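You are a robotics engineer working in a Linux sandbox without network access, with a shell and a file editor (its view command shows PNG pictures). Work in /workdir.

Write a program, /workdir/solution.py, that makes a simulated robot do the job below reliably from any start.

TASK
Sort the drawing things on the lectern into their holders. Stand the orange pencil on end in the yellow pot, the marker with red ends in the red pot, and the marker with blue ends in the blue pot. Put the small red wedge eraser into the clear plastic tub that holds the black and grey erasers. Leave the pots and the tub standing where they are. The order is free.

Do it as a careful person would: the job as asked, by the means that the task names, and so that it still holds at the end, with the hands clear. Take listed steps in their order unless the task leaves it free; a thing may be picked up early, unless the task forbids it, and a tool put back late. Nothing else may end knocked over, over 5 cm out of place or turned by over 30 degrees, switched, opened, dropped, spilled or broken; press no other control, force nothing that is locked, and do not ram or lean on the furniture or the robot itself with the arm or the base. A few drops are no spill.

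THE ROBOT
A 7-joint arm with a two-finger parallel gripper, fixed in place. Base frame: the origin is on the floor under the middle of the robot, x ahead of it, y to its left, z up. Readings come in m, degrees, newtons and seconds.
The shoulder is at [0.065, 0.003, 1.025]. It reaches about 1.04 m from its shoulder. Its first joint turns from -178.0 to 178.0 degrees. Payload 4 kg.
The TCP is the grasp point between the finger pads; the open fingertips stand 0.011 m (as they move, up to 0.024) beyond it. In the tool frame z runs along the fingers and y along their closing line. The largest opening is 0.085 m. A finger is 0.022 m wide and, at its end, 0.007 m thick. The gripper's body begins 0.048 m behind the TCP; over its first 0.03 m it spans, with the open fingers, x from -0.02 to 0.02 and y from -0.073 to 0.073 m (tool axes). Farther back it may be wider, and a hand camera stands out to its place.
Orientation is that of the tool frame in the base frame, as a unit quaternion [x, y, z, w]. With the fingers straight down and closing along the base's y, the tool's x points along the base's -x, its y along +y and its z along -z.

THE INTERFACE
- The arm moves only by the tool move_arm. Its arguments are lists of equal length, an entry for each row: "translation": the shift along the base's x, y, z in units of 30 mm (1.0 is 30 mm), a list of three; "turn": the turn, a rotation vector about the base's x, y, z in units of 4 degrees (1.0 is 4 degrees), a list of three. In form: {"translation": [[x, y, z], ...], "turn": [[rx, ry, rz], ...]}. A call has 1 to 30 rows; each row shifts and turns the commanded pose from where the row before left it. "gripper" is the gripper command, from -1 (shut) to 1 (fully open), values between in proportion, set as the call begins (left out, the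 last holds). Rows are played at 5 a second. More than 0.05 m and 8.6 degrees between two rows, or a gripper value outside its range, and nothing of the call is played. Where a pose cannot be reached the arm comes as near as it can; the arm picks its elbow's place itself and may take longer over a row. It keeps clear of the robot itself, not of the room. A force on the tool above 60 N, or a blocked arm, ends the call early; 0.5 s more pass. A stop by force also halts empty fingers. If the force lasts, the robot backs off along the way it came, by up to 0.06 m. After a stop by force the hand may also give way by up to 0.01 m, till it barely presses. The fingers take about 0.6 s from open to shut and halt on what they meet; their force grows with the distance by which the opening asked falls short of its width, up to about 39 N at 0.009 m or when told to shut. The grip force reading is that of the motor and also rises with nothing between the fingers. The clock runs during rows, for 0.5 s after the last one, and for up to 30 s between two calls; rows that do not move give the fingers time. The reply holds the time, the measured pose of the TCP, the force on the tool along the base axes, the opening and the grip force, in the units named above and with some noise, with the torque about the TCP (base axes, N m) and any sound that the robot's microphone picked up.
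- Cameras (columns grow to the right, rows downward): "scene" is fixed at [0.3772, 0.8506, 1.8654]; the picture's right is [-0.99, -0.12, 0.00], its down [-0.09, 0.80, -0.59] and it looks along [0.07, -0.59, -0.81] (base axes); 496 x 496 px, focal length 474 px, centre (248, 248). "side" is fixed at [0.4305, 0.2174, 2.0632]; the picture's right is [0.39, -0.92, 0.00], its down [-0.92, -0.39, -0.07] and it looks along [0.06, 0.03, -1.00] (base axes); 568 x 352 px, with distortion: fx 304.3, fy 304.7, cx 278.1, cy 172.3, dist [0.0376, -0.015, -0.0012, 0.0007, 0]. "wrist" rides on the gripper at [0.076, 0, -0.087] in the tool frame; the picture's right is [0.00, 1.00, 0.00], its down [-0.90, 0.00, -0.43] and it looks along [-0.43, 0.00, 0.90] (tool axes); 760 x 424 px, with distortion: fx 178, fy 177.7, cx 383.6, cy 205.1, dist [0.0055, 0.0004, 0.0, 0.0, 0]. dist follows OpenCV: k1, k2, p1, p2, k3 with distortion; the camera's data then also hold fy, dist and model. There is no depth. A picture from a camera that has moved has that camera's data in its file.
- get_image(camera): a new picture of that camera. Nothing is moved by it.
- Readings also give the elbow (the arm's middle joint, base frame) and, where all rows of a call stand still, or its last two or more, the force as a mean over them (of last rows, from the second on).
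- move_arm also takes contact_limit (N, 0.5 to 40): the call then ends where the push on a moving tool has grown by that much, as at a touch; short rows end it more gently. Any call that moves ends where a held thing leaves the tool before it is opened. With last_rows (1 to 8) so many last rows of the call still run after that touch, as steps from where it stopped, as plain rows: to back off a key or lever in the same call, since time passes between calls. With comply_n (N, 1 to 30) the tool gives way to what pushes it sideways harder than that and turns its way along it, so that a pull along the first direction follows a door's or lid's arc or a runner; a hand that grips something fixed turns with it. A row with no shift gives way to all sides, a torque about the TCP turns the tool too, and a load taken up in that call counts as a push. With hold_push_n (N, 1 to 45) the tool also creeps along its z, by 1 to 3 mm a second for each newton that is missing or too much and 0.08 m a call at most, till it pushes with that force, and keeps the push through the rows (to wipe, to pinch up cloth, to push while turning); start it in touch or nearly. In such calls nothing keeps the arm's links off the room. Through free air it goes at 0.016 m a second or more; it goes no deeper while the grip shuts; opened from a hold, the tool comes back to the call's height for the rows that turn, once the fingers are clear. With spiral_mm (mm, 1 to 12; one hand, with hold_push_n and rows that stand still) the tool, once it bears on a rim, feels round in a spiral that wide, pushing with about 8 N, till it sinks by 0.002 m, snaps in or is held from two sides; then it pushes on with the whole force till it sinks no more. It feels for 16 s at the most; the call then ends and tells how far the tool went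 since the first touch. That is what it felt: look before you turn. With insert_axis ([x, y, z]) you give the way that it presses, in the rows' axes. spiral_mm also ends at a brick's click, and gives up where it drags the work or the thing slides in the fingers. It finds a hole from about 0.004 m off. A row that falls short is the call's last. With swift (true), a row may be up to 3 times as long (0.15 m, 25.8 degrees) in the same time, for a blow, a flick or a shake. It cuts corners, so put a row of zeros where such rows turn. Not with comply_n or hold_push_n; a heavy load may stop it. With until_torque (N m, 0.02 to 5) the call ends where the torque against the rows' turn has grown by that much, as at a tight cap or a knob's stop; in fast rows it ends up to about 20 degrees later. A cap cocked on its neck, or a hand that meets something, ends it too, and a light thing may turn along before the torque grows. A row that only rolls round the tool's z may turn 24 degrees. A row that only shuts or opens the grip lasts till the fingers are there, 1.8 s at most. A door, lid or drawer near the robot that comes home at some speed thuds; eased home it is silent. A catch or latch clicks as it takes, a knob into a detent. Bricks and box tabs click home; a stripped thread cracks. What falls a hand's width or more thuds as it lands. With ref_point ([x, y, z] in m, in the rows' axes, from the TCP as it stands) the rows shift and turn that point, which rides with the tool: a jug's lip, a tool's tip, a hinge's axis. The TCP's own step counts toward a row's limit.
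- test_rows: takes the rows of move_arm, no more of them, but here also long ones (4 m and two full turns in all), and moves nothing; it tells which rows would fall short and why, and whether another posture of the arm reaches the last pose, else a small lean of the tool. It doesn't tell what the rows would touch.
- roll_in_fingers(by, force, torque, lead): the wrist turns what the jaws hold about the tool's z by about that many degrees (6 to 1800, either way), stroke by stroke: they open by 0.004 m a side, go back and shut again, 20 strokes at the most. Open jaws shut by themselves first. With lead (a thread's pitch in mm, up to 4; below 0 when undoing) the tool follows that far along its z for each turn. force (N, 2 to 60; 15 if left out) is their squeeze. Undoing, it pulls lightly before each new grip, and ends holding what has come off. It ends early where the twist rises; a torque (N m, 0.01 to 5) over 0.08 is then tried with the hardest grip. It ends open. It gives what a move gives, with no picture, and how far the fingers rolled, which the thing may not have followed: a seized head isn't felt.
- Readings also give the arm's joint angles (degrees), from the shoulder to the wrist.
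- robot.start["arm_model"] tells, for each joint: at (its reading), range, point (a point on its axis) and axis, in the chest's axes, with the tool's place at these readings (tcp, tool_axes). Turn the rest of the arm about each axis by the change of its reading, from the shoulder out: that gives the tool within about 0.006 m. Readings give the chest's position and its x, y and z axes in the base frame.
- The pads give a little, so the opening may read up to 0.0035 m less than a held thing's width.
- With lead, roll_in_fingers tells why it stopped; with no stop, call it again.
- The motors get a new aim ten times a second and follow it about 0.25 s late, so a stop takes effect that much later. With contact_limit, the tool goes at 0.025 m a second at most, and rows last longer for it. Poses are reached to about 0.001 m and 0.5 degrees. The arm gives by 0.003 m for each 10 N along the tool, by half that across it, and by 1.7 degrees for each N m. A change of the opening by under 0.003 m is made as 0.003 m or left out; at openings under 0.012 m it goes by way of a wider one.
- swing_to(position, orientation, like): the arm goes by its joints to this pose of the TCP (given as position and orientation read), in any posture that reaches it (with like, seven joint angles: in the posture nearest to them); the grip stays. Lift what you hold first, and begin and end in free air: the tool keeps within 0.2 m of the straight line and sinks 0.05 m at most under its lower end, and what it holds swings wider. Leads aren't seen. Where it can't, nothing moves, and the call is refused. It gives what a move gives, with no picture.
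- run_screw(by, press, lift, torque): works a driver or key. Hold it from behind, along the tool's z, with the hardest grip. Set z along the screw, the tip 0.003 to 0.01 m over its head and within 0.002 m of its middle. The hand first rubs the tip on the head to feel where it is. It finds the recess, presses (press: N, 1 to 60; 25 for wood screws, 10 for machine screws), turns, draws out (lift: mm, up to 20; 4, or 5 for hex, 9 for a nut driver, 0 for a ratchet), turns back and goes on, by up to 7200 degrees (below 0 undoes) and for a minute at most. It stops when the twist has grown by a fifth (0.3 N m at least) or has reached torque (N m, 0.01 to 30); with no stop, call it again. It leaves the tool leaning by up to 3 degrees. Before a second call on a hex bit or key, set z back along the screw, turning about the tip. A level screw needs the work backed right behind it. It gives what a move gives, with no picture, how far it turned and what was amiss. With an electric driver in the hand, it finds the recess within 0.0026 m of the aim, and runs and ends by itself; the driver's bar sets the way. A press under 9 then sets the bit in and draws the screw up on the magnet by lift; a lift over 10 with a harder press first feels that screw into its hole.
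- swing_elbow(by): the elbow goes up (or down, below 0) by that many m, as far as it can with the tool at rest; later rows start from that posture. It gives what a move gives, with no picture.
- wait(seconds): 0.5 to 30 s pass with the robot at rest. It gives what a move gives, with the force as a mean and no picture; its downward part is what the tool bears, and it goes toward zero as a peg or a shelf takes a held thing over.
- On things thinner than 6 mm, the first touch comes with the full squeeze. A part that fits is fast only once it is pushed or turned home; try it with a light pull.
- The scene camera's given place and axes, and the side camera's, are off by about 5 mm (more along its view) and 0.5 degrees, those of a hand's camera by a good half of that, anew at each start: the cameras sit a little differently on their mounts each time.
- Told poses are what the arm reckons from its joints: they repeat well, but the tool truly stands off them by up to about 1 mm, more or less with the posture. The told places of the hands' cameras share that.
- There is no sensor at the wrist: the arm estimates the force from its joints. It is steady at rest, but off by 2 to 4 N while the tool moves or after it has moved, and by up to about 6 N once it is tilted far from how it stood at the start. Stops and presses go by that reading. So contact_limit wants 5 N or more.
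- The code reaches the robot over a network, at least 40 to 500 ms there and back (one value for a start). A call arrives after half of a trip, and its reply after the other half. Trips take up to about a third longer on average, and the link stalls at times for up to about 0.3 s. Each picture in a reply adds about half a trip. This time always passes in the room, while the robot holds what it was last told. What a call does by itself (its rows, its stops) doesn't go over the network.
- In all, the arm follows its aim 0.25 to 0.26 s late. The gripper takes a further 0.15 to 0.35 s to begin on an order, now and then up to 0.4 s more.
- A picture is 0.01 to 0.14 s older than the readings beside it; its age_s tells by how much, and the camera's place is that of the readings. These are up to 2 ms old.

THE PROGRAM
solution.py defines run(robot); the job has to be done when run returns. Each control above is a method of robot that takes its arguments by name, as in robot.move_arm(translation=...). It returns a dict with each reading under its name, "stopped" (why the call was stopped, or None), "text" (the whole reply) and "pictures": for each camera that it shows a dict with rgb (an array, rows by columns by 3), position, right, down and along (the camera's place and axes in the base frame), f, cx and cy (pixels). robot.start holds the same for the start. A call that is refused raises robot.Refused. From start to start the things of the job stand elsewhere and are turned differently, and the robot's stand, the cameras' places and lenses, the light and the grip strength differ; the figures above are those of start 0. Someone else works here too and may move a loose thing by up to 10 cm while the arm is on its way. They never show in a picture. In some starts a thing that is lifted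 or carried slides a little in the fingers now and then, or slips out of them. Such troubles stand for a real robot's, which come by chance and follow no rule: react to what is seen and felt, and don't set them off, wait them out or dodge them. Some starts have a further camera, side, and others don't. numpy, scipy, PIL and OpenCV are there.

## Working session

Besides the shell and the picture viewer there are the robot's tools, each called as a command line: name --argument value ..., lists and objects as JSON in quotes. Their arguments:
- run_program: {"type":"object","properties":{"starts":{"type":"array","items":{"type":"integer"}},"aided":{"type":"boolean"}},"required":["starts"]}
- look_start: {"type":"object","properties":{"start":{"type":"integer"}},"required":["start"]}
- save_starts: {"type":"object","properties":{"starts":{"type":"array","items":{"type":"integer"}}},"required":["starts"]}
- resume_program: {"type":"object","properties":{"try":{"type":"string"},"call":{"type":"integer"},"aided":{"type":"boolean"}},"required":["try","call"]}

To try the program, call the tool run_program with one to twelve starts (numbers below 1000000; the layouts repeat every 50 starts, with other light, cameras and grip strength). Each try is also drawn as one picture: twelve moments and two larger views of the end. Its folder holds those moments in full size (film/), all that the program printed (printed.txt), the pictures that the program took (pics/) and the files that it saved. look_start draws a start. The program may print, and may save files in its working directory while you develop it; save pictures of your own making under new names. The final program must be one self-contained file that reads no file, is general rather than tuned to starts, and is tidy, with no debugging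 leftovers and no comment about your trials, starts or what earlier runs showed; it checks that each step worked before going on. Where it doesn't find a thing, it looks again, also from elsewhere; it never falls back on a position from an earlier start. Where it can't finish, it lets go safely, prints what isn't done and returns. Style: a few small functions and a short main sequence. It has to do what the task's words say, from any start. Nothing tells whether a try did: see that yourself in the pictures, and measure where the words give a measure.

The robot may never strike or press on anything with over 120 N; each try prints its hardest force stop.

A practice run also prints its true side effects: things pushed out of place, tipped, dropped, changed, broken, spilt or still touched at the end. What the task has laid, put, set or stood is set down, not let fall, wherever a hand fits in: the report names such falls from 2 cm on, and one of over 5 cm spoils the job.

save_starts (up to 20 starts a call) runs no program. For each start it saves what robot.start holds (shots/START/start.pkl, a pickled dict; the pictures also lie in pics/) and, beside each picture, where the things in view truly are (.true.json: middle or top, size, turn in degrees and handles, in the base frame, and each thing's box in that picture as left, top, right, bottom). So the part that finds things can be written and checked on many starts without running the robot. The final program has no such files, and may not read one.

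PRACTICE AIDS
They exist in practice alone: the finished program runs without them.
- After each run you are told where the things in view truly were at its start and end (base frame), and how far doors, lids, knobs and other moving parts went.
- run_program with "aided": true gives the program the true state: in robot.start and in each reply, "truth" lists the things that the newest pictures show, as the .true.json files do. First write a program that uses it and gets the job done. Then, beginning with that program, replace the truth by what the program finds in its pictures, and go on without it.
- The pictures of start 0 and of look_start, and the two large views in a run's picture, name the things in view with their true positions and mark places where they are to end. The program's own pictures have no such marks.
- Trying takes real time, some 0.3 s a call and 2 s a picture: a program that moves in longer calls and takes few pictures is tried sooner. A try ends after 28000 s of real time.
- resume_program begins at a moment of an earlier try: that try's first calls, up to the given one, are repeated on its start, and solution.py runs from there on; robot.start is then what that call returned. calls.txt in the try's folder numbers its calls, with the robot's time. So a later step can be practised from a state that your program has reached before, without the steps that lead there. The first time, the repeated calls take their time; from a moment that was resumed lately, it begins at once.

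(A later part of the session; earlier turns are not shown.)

View /workdir/runs/006_start0/film.png

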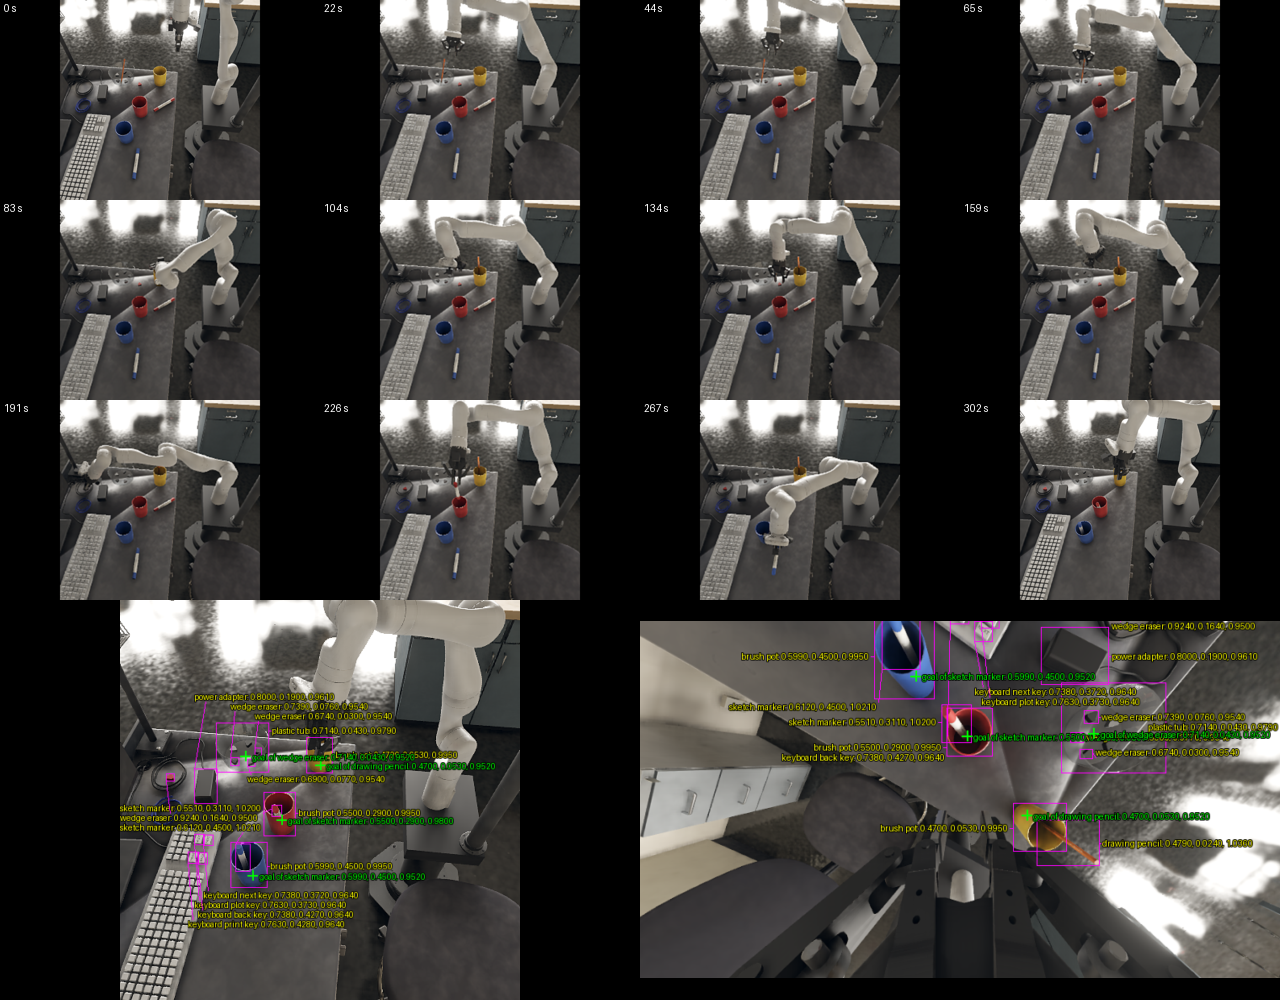

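View /workdir/dev/t.png

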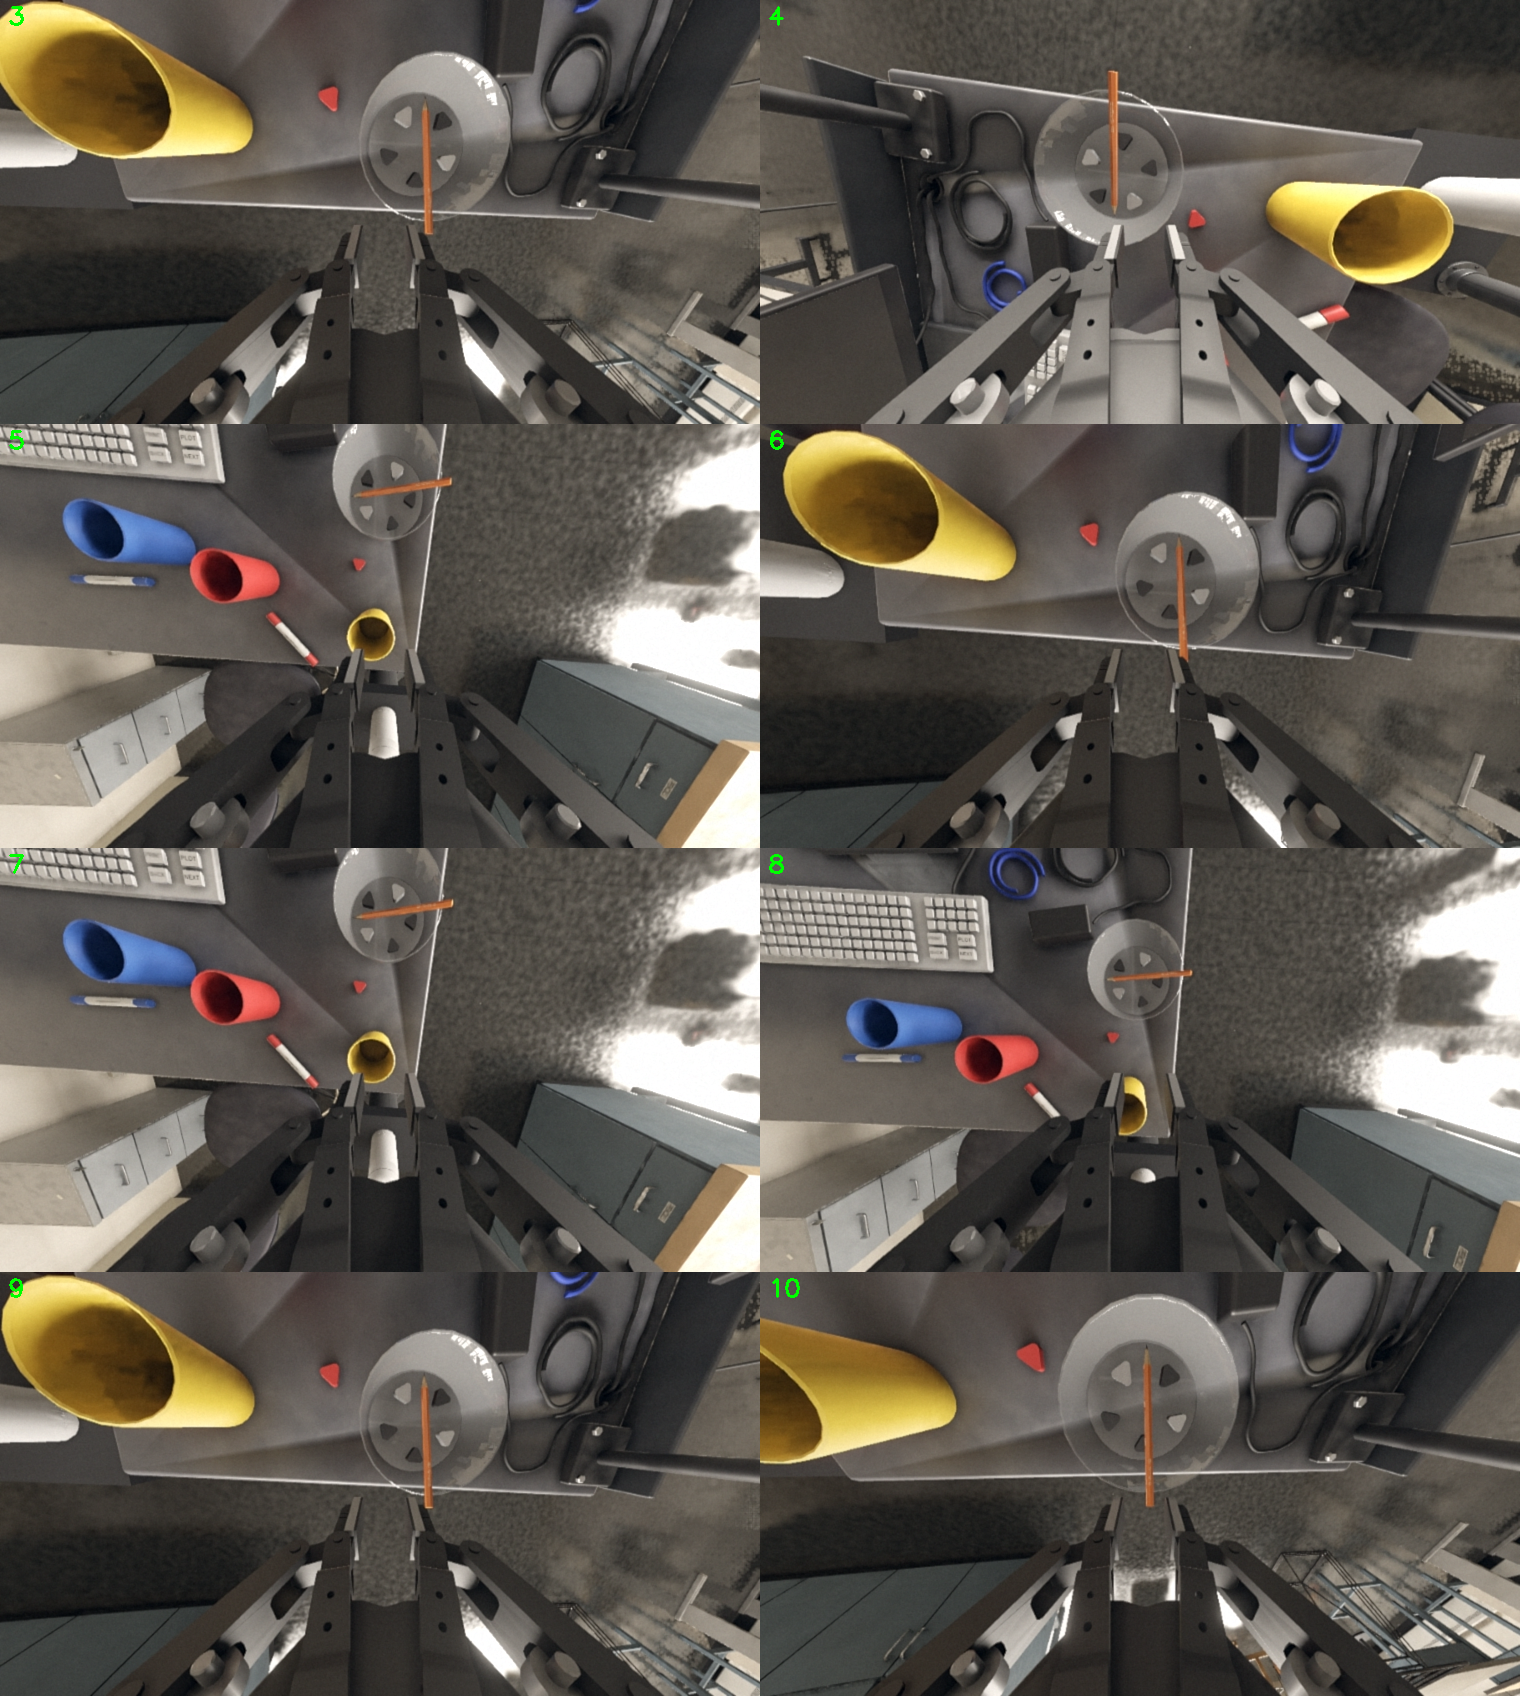

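```bash
cd /workdir; ls; ls dev runs; cat dev/mk.sh; cat dev/p0_head.py dev/p1_see.py
```

```text
dev
pics
runs
shots
solution.py
start0
dev:
base.py
lay.py
lg.py
m_scene0.png
m_scene1.png
m_side.png
m_wrist.png
mk.sh
o0
o1
p0_head.py
p1_see.py
p2_old.py
p2_plan.py
p3_act.py
p4_debug.py
replay.py
sol.py
summ.py
t.png
t1.py
t2.png
t2.py
t3.py
t4.py
t5.py
t6.py
tplan.py
tsee.py

runs:
003_start0
004_start0
005_start0
006_start0
cd /workdir; cat dev/p0_head.py dev/p1_see.py dev/p2_plan.py dev/p3_act.py > dev/sol.py
if [ "$1" = clean ]; then cp dev/sol.py solution.py; else cat dev/sol.py dev/p4_debug.py > solution.py; fi
python -c "import solution"
"""Sort the drawing things on the lectern into their holders.

Things are found by fitting their shapes to coloured patches in the pictures. Grips and
ways are chosen with a model of the hand and the arm. A stick is gripped aslant near one
end, turned upright and lowered onto its pot's floor. Units: metres and radians.
"""
from collections import Counter, namedtuple
from contextlib import suppress
from itertools import combinations, islice, product

import cv2
import numpy as np
from numpy.linalg import norm
from scipy.optimize import least_squares
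from scipy.spatial.transform import Rotation

UP = np.array([0.0, 0.0, 1.0])
# Hue from, hue to (degrees) and least saturation.
COLOURS = {"red": (-25, 12, 0.3), "orange": (12, 30, 0.27), "yellow": (28, 70, 0.3), "blue": (200, 245, 0.22)}

# bands: the stretches along the thing that have its colour, from its middle towards its foot.
Item = namedtuple("Item", "name colour holder length radius bands")
PENCIL = Item("pencil", "orange", "yellow", 0.174, 0.0037, ((-0.087, 0.065),))
ERASER = Item("eraser", "red", "tub", 0.022, 0.0055, ())
RED_MARKER = Item("red marker", "red", "red", 0.144, 0.0075, ((-0.072, -0.045), (0.045, 0.072)))
BLUE_MARKER = RED_MARKER._replace(name="blue marker", colour="blue", holder="blue")
ITEMS = (PENCIL, ERASER, RED_MARKER, BLUE_MARKER)

Holder = namedtuple("Holder", "foot_radius rim_radius height floor")
POT = Holder(0.038, 0.039, 0.100, 0.006)
TUB = Holder(0.066, 0.080, 0.069, 0.004)
POTS = ("yellow", "red", "blue")
HOLDERS = {"tub": TUB, **dict.fromkeys(POTS, POT)}


# ---------------------------------------------------------------- shapes

def unit(v):
    return v / np.maximum(norm(v, axis=-1, keepdims=True), 1e-9)


def heading(angle):
    return np.stack([np.cos(angle), np.sin(angle), np.zeros_like(angle)], axis=-1)


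def circle(centre, radius, count=24):
    return centre + radius * heading(np.arange(count) * 2 * np.pi / count)


def pot_shape(foot):
    """A shape is a list of convex parts, each given by points on it."""
    return [np.vstack([circle(foot, POT.foot_radius), circle(foot + POT.height * UP, POT.rim_radius)])]


def item_shape(item, lie):
    """The coloured parts of a thing. A lie is its middle followed by its direction."""
    middle, along = lie[:3], unit(lie[3:])
    across = unit(np.cross(along, UP + [1e-3, 2e-3, 0]))
    frame = np.array([across, np.cross(across, along), along])
    if item is ERASER:
        corners = circle(np.zeros(3), 0.0105, 3)[:, [0, 2, 1]] @ frame
        top = np.vstack([circle(middle + corner, 0.003, 8) for corner in corners])
        return [np.vstack([top - item.radius * UP, top + item.radius * UP])]
    ring = middle + circle(np.zeros(3), item.radius, 16) @ frame
    return [np.vstack([ring + a * along, ring + b * along]) for a, b in item.bands]


def ends(item, lie):
    """The top end and the foot of a thing."""
    return lie[:3] + np.outer([-0.5, 0.5], item.length * unit(lie[3:]))


def body(item, lie):
    """Points round the whole of a thing."""
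    return (ends(item, lie)[:, None] + item.radius * np.vstack([np.eye(3), -np.eye(3)])).reshape(-1, 3)


def hand_shape(opening):
    """Fingers, linkages and palm in the tool frame, as far as they hide the wrist camera's view."""
    inner = opening / 2 + 0.004
    boxes = [((-0.015, 0.015), (-0.04, 0.04), (-0.07, -0.046))]
    for side in (-1, 1):
        boxes.append(((-0.012, 0.012), (side * inner, side * (inner + 0.011)), (-0.02, 0.024)))
        boxes.append(((-0.02, 0.02), (side * inner, side * (inner + 0.04)), (-0.07, -0.018)))
    return [np.array(list(product(*box))) for box in boxes]


# ---------------------------------------------------------------- pictures

Patch = namedtuple("Patch", "middle outline edge")


class Shot:
    """One picture with its camera. `free` marks the pixels clear of the hand, `bare` those clear of the pots too."""

    def __init__(self, picture, hand=()):
        self.origin = np.array(picture["position"])
        self.axes = np.array([picture[key] for key in ("right", "down", "along")])
        self.focal = np.array([picture["f"], picture.get("fy", picture["f"])])
        self.centre = np.array([picture["cx"], picture["cy"]]) - 0.5
        self.k1, self.k2 = picture.get("dist", (0, 0))[:2]
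        rgb = cv2.GaussianBlur(np.float32(picture["rgb"]) / 255, (0, 0), 0.6)
        cast = np.median((rgb + 0.01) / (rgb.mean(2, keepdims=True) + 0.01), axis=(0, 1))
        self.rgb = rgb / cast
        hue, self.saturation, value = cv2.split(cv2.cvtColor(self.rgb, cv2.COLOR_RGB2HSV))
        self.hue, chroma = (hue + 60) % 360 - 60, self.saturation * value
        self.vivid = chroma > np.maximum(0.04, 0.45 * cv2.dilate(chroma, np.ones((5, 5))))
        self.free = self.bare = ~self.cover(hand)

    def bulge(self, flat):
        square = np.minimum((flat ** 2).sum(-1, keepdims=True), 9)
        return 1 + self.k1 * square + self.k2 * square ** 2

    def pixels(self, points):
        local = (points - self.origin) @ self.axes.T
        flat = local[..., :2] / np.maximum(local[..., 2:], 0.01)
        return flat * self.bulge(flat) * self.focal + self.centre

    def ray(self, pixel):
        flat = (pixel - self.centre) / self.focal
        return unit(np.append(flat / self.bulge(flat), 1) @ self.axes)

    def at_height(self, pixel, z):
        ray = self.ray(pixel)
        return self.origin + ray * (z - self.origin[2]) / min(ray[2], -1e-3)

    def at(self, mask, points):
        u, v = np.moveaxis(np.int32(np.round(self.pixels(points))), -1, 0)
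        return np.pad(mask, 1)[np.clip(v + 1, 0, mask.shape[0] + 1), np.clip(u + 1, 0, mask.shape[1] + 1)]

    def hulls(self, shape):
        spots = [self.pixels(part) for part in shape]
        return [s[cv2.convexHull(np.float32(s), returnPoints=False)[:, 0]] for s in spots]

    def fill(self, outlines):
        mask = np.zeros(self.hue.shape, np.uint8)
        for outline in outlines:
            cv2.fillPoly(mask, [np.int32(np.round(outline))], 1)
        return mask > 0

    def cover(self, shape, grow=0):
        mask = np.uint8(self.fill(self.hulls(shape)))
        return cv2.dilate(mask, np.ones((2 * grow + 1,) * 2)) > 0

    def coloured(self, colour):
        low, high, saturation = COLOURS[colour]
        return self.vivid & (self.hue > low) & (self.hue < high) & (self.saturation > saturation)

    def patches(self, colour, free):
        """The largest patches of a colour. `edge` leaves out where a patch may go on unseen."""
        mask = np.uint8(self.coloured(colour) & free)
        inner = cv2.erode(np.uint8(free), np.ones((5, 5)), borderValue=0) > 0
        outlines = [o[:, 0] for o in cv2.findContours(mask, cv2.RETR_EXTERNAL, cv2.CHAIN_APPROX_NONE)[0]]
        outlines.sort(key=cv2.contourArea, reverse=True)
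        found = [Patch(o.mean(0), o, o[inner[o[:, 1], o[:, 0]]]) for o in outlines[:20]]
        return [patch for patch in found if len(patch.edge) >= 8]


def outside(points, hull):
    """How far each point lies outside a convex outline (below 0: inside)."""
    normals = unit(np.roll(hull, -1, 0) - hull) @ [[0, -1], [1, 0]]
    return (points @ normals.T - (hull * normals).sum(1)).max(1)


def fit(shape, guess, views, ties):
    """Fit shape(x) to the patches of views [(shot, free, patches)], keeping ties(x) small.

    Returns x and the worst overlap, from 0 to 1, of the shape with a view's patches.
    """
    edges = [np.vstack([patch.edge for patch in patches]) for _, _, patches in views]
    edges = [edge[::1 + len(edge) // 400] for edge in edges]

    def misfit(y, tolerance):
        x, swell, parts = y[:-1], y[-1], shape(y[:-1])
        terms = [np.ravel(ties(x)), [swell / 0.3]]
        for (shot, _, _), edge in zip(views, edges):
            gap = np.min([outside(edge, hull) for hull in shot.hulls(parts)], axis=0) + 0.45 + swell
            terms.append(np.sign(gap) * tolerance * np.sqrt(np.log1p((gap / tolerance) ** 2) * 100 / len(gap)))
        return np.concatenate(terms)

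    y = np.append(guess, 0.0)
    for tolerance in (8.0, 1.0):
        y = least_squares(misfit, y, args=(tolerance,), x_scale="jac", max_nfev=25, ftol=1e-4).x
    return y[:-1], min(overlap(shape(y[:-1]), *view) for view in views)


def overlap(shape, shot, free, patches):
    """Common area over joint area. At least half of the shape has to be in view."""
    hulls = shot.hulls(shape)
    seen = np.argwhere(shot.fill([patch.outline for patch in patches]))[:, ::-1]
    sample = seen[::1 + len(seen) // 2000]
    common = len(seen) * np.mean(np.min([outside(sample, hull) for hull in hulls], axis=0) < 0)
    whole = sum(cv2.contourArea(np.float32(hull)) for hull in hulls)
    drawn = shot.fill(hulls)
    in_view = min(whole * (drawn & free).sum() / max(drawn.sum(), 1), (drawn & free).sum())
    return common / max(in_view + len(seen) - common, whole / 2)


def best(fits, least):
    """The x of the fit with the best overlap, or None if none has `least`."""
    x, score = max(fits, key=lambda f: f[1], default=(None, 0))
    return x if score >= least else None


# ---------------------------------------------------------------- finding things

def in_reach(point):
    return norm(point[:2]) < 1.1


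def meet(origins, rays):
    """The point nearest to all these rays."""
    across = [np.eye(3) - np.outer(ray, ray) for ray in rays]
    return np.linalg.lstsq(sum(across), sum(a @ o for a, o in zip(across, origins)), rcond=None)[0]


def gauge_pots(shot):
    """The feet of the pots by colour, their distance judged from their size alone."""
    feet = {}
    for colour in POTS:
        fits = []
        for patch in shot.patches(colour, shot.free)[:3]:
            distance = 0.095 * shot.focal[0] / np.sqrt(cv2.contourArea(patch.outline) + 1)
            guess = shot.origin + distance * shot.ray(patch.middle) - POT.height / 2 * UP
            if in_reach(guess) and shot.coloured(colour)[shot.fill([patch.outline])].mean() > 0.7:
                fits.append(fit(pot_shape, guess, [(shot, shot.free, [patch])], lambda x: []))
        feet[colour] = best(fits, 0.85)
    return {colour: foot for colour, foot in feet.items() if foot is not None}


def find_table(shots):
    """A spot on the top amid the pots, from where they appear in different pictures."""
    spots, half = [], POT.height / 2 * UP
    for (a, feet_a), (b, feet_b) in combinations([(shot.origin, gauge_pots(shot)) for shot in shots], 2):
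        for colour in feet_a.keys() & feet_b.keys():
            rays = unit(np.array([feet_a[colour] - a, feet_b[colour] - b]) + half)
            if norm(feet_a[colour] - feet_b[colour]) < 0.04 and rays[0] @ rays[1] < 0.95:
                spots.append(meet([a, b], rays) - half)
    return np.median(spots, axis=0) if spots else None


def find_pot(shot, colour, table):
    fits = []
    for patch in shot.patches(colour, shot.free)[:3]:
        guess = shot.at_height(patch.middle, table + POT.height / 2) - POT.height / 2 * UP
        if in_reach(guess) and len(patch.edge) > 50:
            fits.append(fit(pot_shape, guess, [(shot, shot.free, [patch])], lambda x: (x[2] - table) / 1e-4))
    return best(fits, 0.78)


def fit_flat(item, guess, view):
    def ties(lie):
        return np.array([lie[2] - guess[2], lie[5] / 10, norm(lie[3:]) - 1]) / 1e-4
    return fit(lambda lie: item_shape(item, lie), guess, [view], ties)


def find_marker(item, shot, free, table):
    """Two caps, the right way apart, with a pale barrel between them."""
    fits = []
    for caps in combinations(shot.patches(item.colour, free), 2):
        a, b = (shot.at_height(cap.middle, table + item.radius) for cap in caps)
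        if abs(norm(b - a) - 0.115) < 0.025 and in_reach(a):
            u, v = np.int32(np.round(np.linspace(caps[0].middle, caps[1].middle, 21))).T
            if np.median(shot.rgb[v, u].min(1)[6:15]) > 0.8 * shot.rgb[v, u].max(1)[[0, -1]].mean():
                fits.append(fit_flat(item, np.append((a + b) / 2, unit(b - a)), (shot, free, caps)))
    return best(fits, 0.5)


def find_eraser(shot, free, table):
    fits = []
    for patch in shot.patches(ERASER.colour, free):
        spots = np.array([shot.at_height(pixel, table + ERASER.radius) for pixel in patch.outline[::2]])
        if 0.012 < np.ptp(spots, axis=0).max() < 0.05 and in_reach(spots[0]):
            guesses = [np.append(spots.mean(0), heading(angle)) for angle in np.radians([0, 40, 80])]
            fits += [fit_flat(ERASER, guess, (shot, free, [patch])) for guess in guesses]
    return best(fits, 0.68)


def streaks(shot):
    """The long, thin orange patches: for each its two tips, and whether they are seen to end there."""
    inner = cv2.erode(np.uint8(shot.bare), np.ones((17, 17)), borderValue=0)
    for patch in shot.patches(PENCIL.colour, shot.bare):
        _, spread, (along, _) = np.linalg.svd(patch.outline - patch.middle, full_matrices=False)
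        reach = patch.outline @ along
        tips = np.array([patch.outline[abs(reach - end) < 1.5].mean(0) for end in (reach.min(), reach.max())])
        if 5 * spread[1] < spread[0] and np.ptp(reach) > 25:
            yield tips, inner[tuple(np.int32(tips).T[::-1])]


def find_pencil(shots, table):
    """The pencil may lean, so it takes two pictures. Its point is taken to be the end that it rests on."""
    def misfit(lie, views):
        terms = [(norm(lie[3:]) - 1) / 0.001, (ends(PENCIL, lie)[1, 2] - table - 0.005) / 0.002]
        for shot, (tips, sure) in zip(shots, views):
            gaps, (u, v) = shot.pixels(lie[:3] + np.outer(PENCIL.bands[0], lie[3:])) - tips, unit(tips[1] - tips[0])
            terms += [*gaps @ [v, -u], *gaps @ [u, v] * sure / 2]
        return np.array(terms)

    fits = []
    for pair, orders in product(product(*map(streaks, shots)), product((1, -1), repeat=2)):
        views = [(tips[::order], sure[::order]) for (tips, sure), order in zip(pair, orders)]
        high, low = (meet([shot.origin for shot in shots], [shot.ray(tips[end]) for shot, (tips, _) in zip(shots, views)])
                     for end in (0, 1))
        if 0.08 < norm(low - high) < 0.2 and abs(low[2] - table) < 0.07 and low[2] < high[2] and in_reach(low):
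            guess = np.append((low + high) / 2 + 0.011 * unit(low - high), unit(low - high))
            result = least_squares(misfit, guess, args=(views,), loss="soft_l1", x_scale="jac", max_nfev=50)
            fits.append((result.x, -result.cost))
    return best(fits, -12)


def find_tub(shots, near, span):
    """The tub has no colour: look for the edges of its rim and floor, as two rings one above the other."""
    step, score = 0.001, 0
    offsets = np.arange(-span - 0.085, span + 0.085 + step / 2, step)
    grid = near + np.stack([*np.meshgrid(offsets, offsets), np.zeros((len(offsets),) * 2)], axis=-1)
    x, y = np.meshgrid(*[np.arange(-85, 86) * step] * 2)
    for shot, (radius, height) in product(shots, ((TUB.rim_radius, TUB.height), (TUB.foot_radius, TUB.floor))):
        where = np.float32(shot.pixels(grid + height * UP))
        grey = cv2.GaussianBlur(cv2.remap(np.log(shot.rgb.mean(2) + 0.05), where, None, cv2.INTER_LINEAR), (0, 0), 1)
        valid = cv2.erode(cv2.remap(np.float32(shot.free), where, None, cv2.INTER_NEAREST), np.ones((7, 7)))
        valid *= unit(shot.origin - grid)[..., 2] > 0.6
        slope = cv2.Scharr(grey, -1, 1, 0) / 32 + 1j * cv2.Scharr(grey, -1, 0, 1) / 32
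        edges = np.complex64(valid * slope ** 2 / (abs(slope) ** 2 + 0.012 ** 2))
        ring = np.exp(-((np.hypot(x, y) - radius) / 0.0015) ** 2)
        ring = np.complex64(ring * np.exp(2j * np.arctan2(y, x)) / ring.sum())
        score += sum(cv2.matchTemplate(part(edges), part(ring), cv2.TM_CCORR) for part in (np.real, np.imag))
    _, peak, _, (column, row) = cv2.minMaxLoc(score / (2 * len(shots)))
    return best([(grid[row + 85, column + 85], peak)], 0.24)


def resting(item, foot, lean, back):
    """How a stick stands in its pot when it leans on the rim towards `lean`, its foot `back` from the middle."""
    end = foot + POT.floor * UP - back * lean
    along = unit(end - foot - POT.height * UP - (POT.rim_radius - 0.003 - item.radius) * lean)
    return np.concatenate([end - item.length / 2 * along, along], axis=-1)


def find_standing(item, shot, foot):
    """Try the ways that a stick can lean in its pot, for one with the right colours along its upper half."""
    leans = heading(np.radians(np.arange(0, 360, 3)))
    lies = np.vstack([resting(item, foot, leans, back) for back in np.linspace(-0.01, 0.03, 6)])
    marks = np.linspace(0.004 - item.length / 2, -0.005, 24)
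    spots = lies[:, None, :3] + marks[:, None] * lies[:, None, 3:]
    across = unit(np.cross(lies[:, None, 3:], shot.origin - spots))
    spots += item.radius * np.cross(across, lies[:, None, 3:])
    depth = foot[2] + POT.height - spots[..., 2]
    at_rim = spots + (shot.origin - spots) * (depth / (shot.origin - spots)[..., 2])[..., None]
    free, in_mouth = shot.at(shot.free, spots), norm((at_rim - foot)[..., :2], axis=-1) < POT.rim_radius - 0.007
    coloured, in_view = shot.coloured(item.colour), free & (in_mouth | (depth < 0))
    if item is PENCIL:
        signs = [(shot.at(coloured, spots), in_view & part) for part in (in_mouth, depth < 0)]
        signs += [(~shot.at(coloured, spots + aside * across), in_view) for aside in (-0.011, 0.011)]
    else:
        barrel = marks - item.bands[0][1]
        signs = [(shot.at(coloured, spots), in_view & (barrel < 0)),
                 (shot.at(shot.saturation < 0.42, spots), free & in_mouth & (barrel > 0.002))]
    scores = np.min([(right & counts).sum(1) / np.maximum(counts.sum(1), 5) for right, counts in signs], axis=0)
    alike = lies[scores > scores.max() - 0.01]
    return best([(alike[np.argmin(norm(alike - alike.mean(0), axis=1))], scores.max())], 0.75)


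def find_held(item, shot, pose, held):
    """How a stick lies in the tool frame now: it may have slid or swivelled between the pads."""
    def moved(x):
        swivel = Rotation.from_rotvec([0, x[3], 0])
        return np.r_[PAD + swivel.apply(held[:3] - PAD + x[0] * held[3:] + [0, x[1], x[2]]), swivel.apply(held[3:])]

    def shape(x):
        return [to_base(pose, part) for part in item_shape(item, moved(x))]

    slab = np.vstack([body(item, moved([slide, side, 0, swivel])) for slide, side, swivel
                      in product((-0.03, 0.04), (-0.004, 0.004), (-0.6, 0, 0.6))])
    free = shot.bare & shot.cover([to_base(pose, slab)])
    patches = shot.patches(item.colour, free)[:len(item.bands)]
    if not patches:
        return held
    x = best([fit(shape, np.zeros(4), [(shot, free, patches)], lambda x: x / (0.01, 0.003, 0.002, 0.15))], 0.6)
    return held if x is None else moved(x * [1, 0, 1, 1])


def stands_there(shot, colour, foot, hidden):
    """Whether a pot's colour fills the part of the picture where it is expected."""
    expected = shot.cover(pot_shape(foot)) & shot.free & ~shot.cover(hidden, 4)
    return expected.sum() < 500 or shot.coloured(colour)[expected].mean() > 0.6
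```

```bash
cd /workdir; cat dev/p2_plan.py
```

```text
# ---------------------------------------------------------------- poses and ways

# A pose is x, y, z of the TCP, the tool's lean (a level rotation vector) and its twist about the vertical.
DOWN = np.diag([-1.0, 1.0, -1.0])
PAD = np.array([0, 0, 0.008])
FINGER_BALLS = 4

# One choice of how to take a thing or to set it down. `held` is the thing's lie in the tool frame.
Choice = namedtuple("Choice", "cost stops opening held style")
# A way leads over `poses`, the last of which are its choice's stops, and ends with the arm at `joints`.
Way = namedtuple("Way", "cost poses joints choice")


def hand_balls(opening):
    """The hand as balls (x, y, z, radius in the tool frame): fingers first, then linkages, cameras and wrist."""
    side = opening / 2
    linkage = ((side + 0.014, -0.028, 0.018), (0.8 * side + 0.025, -0.05, 0.022), (0.048, -0.075, 0.021))
    return np.array(
        [(0, s * (side + 0.003), z, 0.012) for s in (-1, 1) for z in (0.012, -0.008)]
        + [(0, s * y, z, r) for s in (-1, 1) for y, z, r in linkage]
        + [(0, 0, -0.07, 0.028), (-0.042, 0, -0.106, 0.026), (0.08, 0, -0.104, 0.023)]
        + [(0.058, y, -0.158, 0.026) for y in (-0.028, 0.028)]
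        + [(0, 0, z, 0.043) for z in (-0.12, -0.16, -0.2, -0.24)] + [(0, 0, -0.31, 0.07)])


def fingertips(opening):
    return np.array(list(product((-0.011, 0.011), (-opening / 2 - 0.005, opening / 2 + 0.005), (0.024,))))


def rotations(poses):
    turns = poses.reshape(-1, 6)[:, 3:]
    whole = Rotation.from_rotvec(turns * [1, 1, 0]) * Rotation.from_rotvec(turns * UP)
    return (whole.as_matrix() @ DOWN).reshape(poses.shape[:-1] + (3, 3))


def as_pose(position, rotation):
    lean = unit(np.cross(-UP, rotation[:, 2])) * np.arccos(np.clip(-rotation[2, 2], -1, 1))
    rest = Rotation.from_rotvec(-lean).as_matrix() @ rotation @ DOWN
    return np.r_[position, lean[:2], np.arctan2(rest[1, 0], rest[0, 0])]


def to_base(poses, points):
    return poses[..., None, :3] + points @ np.swapaxes(rotations(poses), -1, -2)


def shifted(pose, shift):
    return pose + np.r_[shift, 0, 0, 0]


def turned(vector, axis, degrees):
    return Rotation.from_rotvec(axis * np.radians(degrees)).apply(vector)


def unwound(poses):
    """The same poses, with no twist of over half a turn from one to the next."""
    poses = np.array(poses)
    poses[..., 5] = np.unwrap(poses[..., 5], axis=-1)
    return poses


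def between(poses, counts):
    """Poses along the legs, `counts` to each leg, after the first pose."""
    legs = [np.linspace(poses[..., i, :], poses[..., i + 1, :], n + 1, axis=-2)[..., 1:, :] for i, n in enumerate(counts)]
    return np.concatenate(legs, axis=-2)


def frame(along, towards):
    towards = unit(towards - along * (towards @ along))
    return np.column_stack([along, np.cross(towards, along), towards])


def holding(point, along, towards, held_point, held_along):
    """The pose that brings a held thing's point to `point` and its direction to `along`,
    with the fingers coming at it the way of `towards`."""
    rotation = frame(along, towards) @ frame(held_along, np.cross(held_along, [0, 1, 0])).T
    return as_pose(point - rotation @ held_point, rotation)


class ArmModel:
    """Predicts the joints along many ways at once: the arm moves them as little as it can."""

    def __init__(self, start):
        model, chest = start["arm_model"], np.array(start["chest position"])
        self.zero, self.limits = np.radians(model["at"]), np.radians(model["range"]).T
        self.axes, self.points = unit(np.array(model["axis"])), model["point"] + chest
        self.tcp, self.tool = model["tcp"] + chest, np.transpose(model["tool_axes"])
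        self.shoulder = np.append(self.points[0, :2], self.points[1, 2])
        self.stretch = norm(self.points[3] - self.points[1]) + norm(self.points[5] - self.points[3])
        self.hand_length = norm(self.tcp - self.points[5])

    def forward(self, joints):
        rotation, shift, axes, points = np.tile(np.eye(3), (len(joints), 1, 1)), 0, [], []
        for axis, point, angle in zip(self.axes, self.points, (joints - self.zero).T):
            axes.append(rotation @ axis)
            points.append(rotation @ point + shift)
            rotation = rotation @ Rotation.from_rotvec(np.outer(angle, axis)).as_matrix()
            shift = points[-1] - rotation @ point
        return rotation @ self.tcp + shift, rotation @ self.tool, np.stack(axes, 1), np.stack(points, 1)

    def step(self, joints, position, rotation):
        """One step towards the pose. Returns the joints, and the miss and elbow height before it."""
        at, tool, axes, points = self.forward(joints)
        miss = np.hstack([position - at, 0.3 * Rotation.from_matrix(rotation @ np.swapaxes(tool, 1, 2)).as_rotvec()])
        effect = np.concatenate([np.cross(axes, at[:, None] - points), 0.3 * axes], axis=2)
        for _ in range(2):
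            change = (effect @ np.linalg.solve(np.swapaxes(effect, 1, 2) @ effect + 1e-4 * np.eye(6), miss[..., None]))[..., 0]
            stuck = ((joints <= self.limits[0]) & (change < 0)) | ((joints >= self.limits[1]) & (change > 0))
            effect = effect * ~stuck[..., None]
        return np.clip(joints + np.clip(change, -0.4, 0.4), *self.limits), norm(miss, axis=1), points[:, 3, 2]

    def track(self, joints, paths):
        joints, trace, tools = np.tile(joints, (len(paths), 1)), [], rotations(paths)
        for i in range(paths.shape[1]):
            for _ in range(3):
                joints, miss, elbow = self.step(joints, paths[:, i, :3], tools[:, i])
            trace.append((joints, miss, elbow))
        return [np.stack(column, 1) for column in zip(*trace)]

    def to_shoulder(self, poses):
        return self.shoulder - poses[..., :3] + self.hand_length * rotations(poses)[..., 2]

    def spare_reach(self, poses):
        return self.stretch - norm(self.to_shoulder(poses), axis=-1)

    def drawn_in(self, pose):
        """The pose, moved level towards the robot where it would stretch the arm."""
        x, y, z = self.to_shoulder(pose)
        excess = np.hypot(x, y) - np.sqrt(max((self.stretch - 0.012) ** 2 - z ** 2, 0))
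        return shifted(pose, max(excess, 0) * unit(np.array([x, y, 0])))


class World:
    """What is known: the top, the holders' feet, how the things lie, which are put away, and what has failed."""

    def __init__(self, middle):
        self.middle, self.table = middle, middle[2]
        self.feet, self.lies, self.done, self.tried = {}, {}, set(), Counter()

    def clearance(self, poses, balls, item):
        """The least gap, at each pose, between the balls and all but `item`. Fingers and load may touch the top."""
        spots = to_base(poses, balls[..., :3])
        height, index = spots[..., 2] - self.table, np.arange(balls.shape[-2])
        gaps = np.where((index >= FINGER_BALLS) & (index < len(hand_balls(0))), height, 1.0)
        for name, foot in self.feet.items():
            holder = HOLDERS[name]
            radial = norm(spots[..., :2] - foot[:2], axis=-1) - np.interp(height, (0, holder.height), holder[:2])
            gaps = np.minimum(gaps, np.hypot(radial, np.maximum(height - holder.height, 0)))
        for other, lie in self.lies.items():
            if other is not item:
                along = np.clip((spots - lie[:3]) @ lie[3:], -other.length / 2, other.length / 2)
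                doubt = 0.008 if other in self.done else 0
                gaps = np.minimum(gaps, norm(spots - lie[:3] - along[..., None] * lie[3:], axis=-1) - other.radius - doubt)
        return (gaps - balls[..., 3]).min(-1)


def loaded(choice, item):
    """The balls of the hand and of the thing in it."""
    return np.vstack([hand_balls(choice.opening), np.c_[np.linspace(*ends(item, choice.held), 8), np.full(8, item.radius)]])


def shortfall(value, wanted):
    return np.maximum(1 - value / wanted, 0) ** 2


def ways(model, world, start, joints, choices, item=None, carrying=False):
    """Clear and reachable ways from `start`, the better first.

    A way rises, crosses over and then runs straight through the stops of one of the choices.
    """
    stops = unwound([choice.stops for choice in choices])
    balls = np.array([loaded(c, item) if carrying else hand_balls(c.opening) for c in choices])[:, None]
    legs = [3] * (stops.shape[1] - 1)
    gaps = world.clearance(between(np.hstack([stops[:, :1], stops]), [1] + legs), balls, item).min(1)
    spare = model.spare_reach(stops[:, -2:]).min(1)
    costs = [choice.cost for choice in choices] + 4 * shortfall(gaps, 0.025) + shortfall(spare, 0.04)
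    order = [i for i in np.argsort(costs) if gaps[i] > 0.001 and spare[i] > 0.004]
    for first in range(0, min(len(order), 120), 20):
        crossings = [(i, poses) for i in order[first:first + 20] for poses in over(model, world, start, stops[i])]
        index, poses = (np.array(column) for column in zip(*crossings))
        paths = between(poses, [3, 16, 3] + legs)
        trace, miss, elbow = model.track(joints, paths)
        gap = world.clearance(paths[:, 1:22], balls[index], item).min(1)
        lowest = (to_base(paths[:, 2:19], balls[index, ..., :3])[..., 2] - balls[index, ..., 3]).min((1, 2)) - world.table
        room = np.minimum(trace - model.limits[0], model.limits[1] - trace)
        total = (costs[index] + 3 * shortfall(gap, 0.035) + 20 * np.maximum(POT.height + 0.01 - lowest, 0)
                 + 0.5 * shortfall(room.min((1, 2)), 0.2)
                 + 0.5 * shortfall(room[:, 21:].min((1, 2)), 0.25) + 0.3 * shortfall(abs(trace[..., 1]).min(1), 0.15)
                 + 2 * shortfall(trace[..., 5].min(1), 0.35)
                 + 0.03 * abs(np.diff(trace, axis=1)).sum((1, 2)) + 0.5 * norm(np.diff(poses[..., :3], axis=1), axis=2).sum(1))
        good = (miss.max(1) < 0.004) & (gap > 0.006) & (elbow.min(1) > world.table + 0.22)
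        taken = set()
        for k in np.argsort(total):
            if good[k] and index[k] not in taken:
                taken.add(index[k])
                yield Way(total[k], poses[k], trace[k, -1], choices[index[k]])


def over(model, world, start, stops):
    """Variants of the crossing: how high, and which way round."""
    for level, winding in product((0, 0.15, 0.2, 0.25, 0.3), (0, 1)):
        poses = unwound([start, start, stops[0], *stops])
        poses[2:, 5] -= winding * 2 * np.pi * np.sign(poses[2, 5] - start[5])
        for i in (1, 2):
            if poses[i, 2] < world.table + level:
                poses[i, 2] = world.table + level
                poses[i] = model.drawn_in(poses[i])
        yield poses


def beside(model, pose, by):
    """The pose moved along the fingers' closing line, to the side nearer to the robot."""
    side = unit(rotations(pose)[:, 1] * [1, 1, 0])
    return model.drawn_in(shifted(pose, side * by * np.sign(side @ model.to_shoulder(pose) + 1e-9)))


def grip_styles(item, lie):
    """Styles to grip: which way along the thing, how far behind its middle, and the hand's slant, roll and skew."""
    if item is ERASER:
        return product(range(0, 360, 60), (0.0,), (105, 90, 80, 70, 60), (0,), (0, -20, 20))
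    if lie[5] < -0.15:
        return product((0,), (0.045, 0.035, 0.025), (45, 55, 65, 75), (0, -10, 10, -20, 20, -30, 30), (0,))
    backs = item.length / 2 - np.array([0.02, 0.032])
    return product((0, 180), backs, (40, 50, 60, 70, 85), (0, -7, 7), (0, -15, 15, -30, 30))


def grip(model, world, item, style):
    """The choice to take a thing in this style. Its stops: a look from higher up, the hover and the grip."""
    (way_round, back, slant, roll, skew), lie = style, world.lies[item]
    spot = lie[:3] - back * turned(lie[3:], UP, way_round)
    along = turned(lie[3:], UP, way_round + skew)
    towards = turned(frame(along, -UP)[:, 2], along, roll)
    held_along = turned(UP, np.array([0, 1, 0]), slant)
    opening = 0.038 if item is ERASER else 2 * item.radius + 0.021 + abs(skew) * 0.0004
    pose = holding(spot, along, towards, PAD, held_along)
    lift = max(world.table + 0.0015 - to_base(pose, fingertips(opening))[:, 2].min(), 0)
    pose = shifted(pose, lift * UP)
    held = np.r_[(spot + back * along - pose[:3]) @ rotations(pose), held_along]
    hover = model.drawn_in(shifted(pose, -0.06 * unit(towards + (0.5 * held_along[2] - 1.3 * along[2]) * along)))
    look = beside(model, shifted(hover, max(world.table + 0.15 - hover[2], 0) * UP), 0.05 if item is PENCIL else 0)
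    cost = abs(slant - (90 if item is ERASER else 50)) / 50 + abs(roll) / (10 if lift else 60) + abs(skew) / 20
    if skew:
        swung = np.c_[np.linspace(*ends(item, held), 8), np.full(8, item.radius)]
        cost += 10 * shortfall(world.clearance(pose, np.vstack([hand_balls(0), swung]), item), 0.005)
    return Choice(cost + world.tried[item, style], [look, hover, pose], opening, held, style)


def setting_styles(item):
    """Styles to set down: where the fingers head, and how the thing leans above the holder and in it."""
    leans = ((0, 0), (-15, -15), (15, 15)) if item is ERASER else ((7, 7), (-7, -7), (-30, -7))
    return product(range(0, 360, 15), leans)


def setting(model, world, item, held, style):
    """The choice to set a held thing down in this style. Its stops: a look from beside, above the holder, and in it."""
    holder, foot = HOLDERS[item.holder], world.feet[item.holder]
    towards, leans = heading(np.radians(style[0])), np.radians(style[1])
    spots = foot + np.outer([holder.height + 0.033, holder.floor], UP)
    if item is ERASER:
        above, down = (holding(spot + item.radius * UP, np.cos(lean) * towards + np.sin(lean) * UP, -UP, held[:3], held[3:])
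                       for spot, lean in zip(spots, leans))
        look, cost, opening = beside(model, shifted(above, 0.03 * UP), 0.02), 2 * abs(leans[1]), 0.029
    else:
        look, above, down = (holding(spot, -np.cos(lean) * UP - np.sin(lean) * towards, towards, ends(item, held)[1], held[3:])
                             for spot, lean in zip(spots[[0, 0, 1]], (np.arccos(held[5]) - 0.5, *leans)))
        look = beside(model, np.r_[foot[:2], look[2] + 0.01, look[3:]], 0.07)
        top = foot + 0.06 * np.sign(leans[1]) * towards
        waiting = [norm((lie[:3] - top)[:2]) for other, lie in world.lies.items() if other not in world.done | {item}]
        cost = 1.2 * max(0.12 - leans[0], 0) + 3 * max(norm(down[3:5]) - 1.1, 0) + 5 * shortfall(np.array(waiting), 0.16).sum()
        opening = 2 * item.radius + 0.014
    return Choice(cost + world.tried[item, style], [look, model.drawn_in(above), down], opening, held, style)


def set_ways(model, world, start, joints, item, held):
    choices = [setting(model, world, item, held, style) for style in setting_styles(item)]
    return ways(model, world, start, joints, choices, item, carrying=True)


def pick_ways(model, world, start, joints, item):
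    """Ways to a grip from which the holder can be reached as well, the better first."""
    found, choices = [], [grip(model, world, item, style) for style in grip_styles(item, world.lies[item])]
    for way in islice(ways(model, world, start, joints, choices, item), 24):
        if len(found) >= 4 or (found and way.cost > min(found)[0] - 0.5):
            break
        joints_up = model.track(way.joints, way.poses[None, -2:-1])[0][0, -1]
        for onward in islice(set_ways(model, world, way.poses[-2], joints_up, item, way.choice.held), 1):
            found.append((way.cost + onward.cost, len(found), way))
    return [way for _, _, way in sorted(found)]


def lookout(model, world, spot):
    """A pose from which the wrist camera looks down on a spot, and a good posture for it."""
    x, y = (spot - model.shoulder)[:2]
    azimuth, distance = np.arctan2(y, x), np.clip(np.hypot(x, y), 0.5, 0.8)
    position = model.shoulder * [1, 1, 0] + (0.13 + 0.58 * distance) * heading(azimuth) + (world.table + 0.28) * UP
    along = np.cos(distance - 0.35) * heading(azimuth) + np.sin(distance - 0.35) * UP
    pose = holding(position, along, -UP, np.zeros(3), np.array([1.0, 0, 0]))
    return pose, model.track(np.r_[azimuth, np.radians([16, 0, 56, 0, 98, 0])], np.tile(pose, (1, 3, 1)))[0][0, -1]
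```

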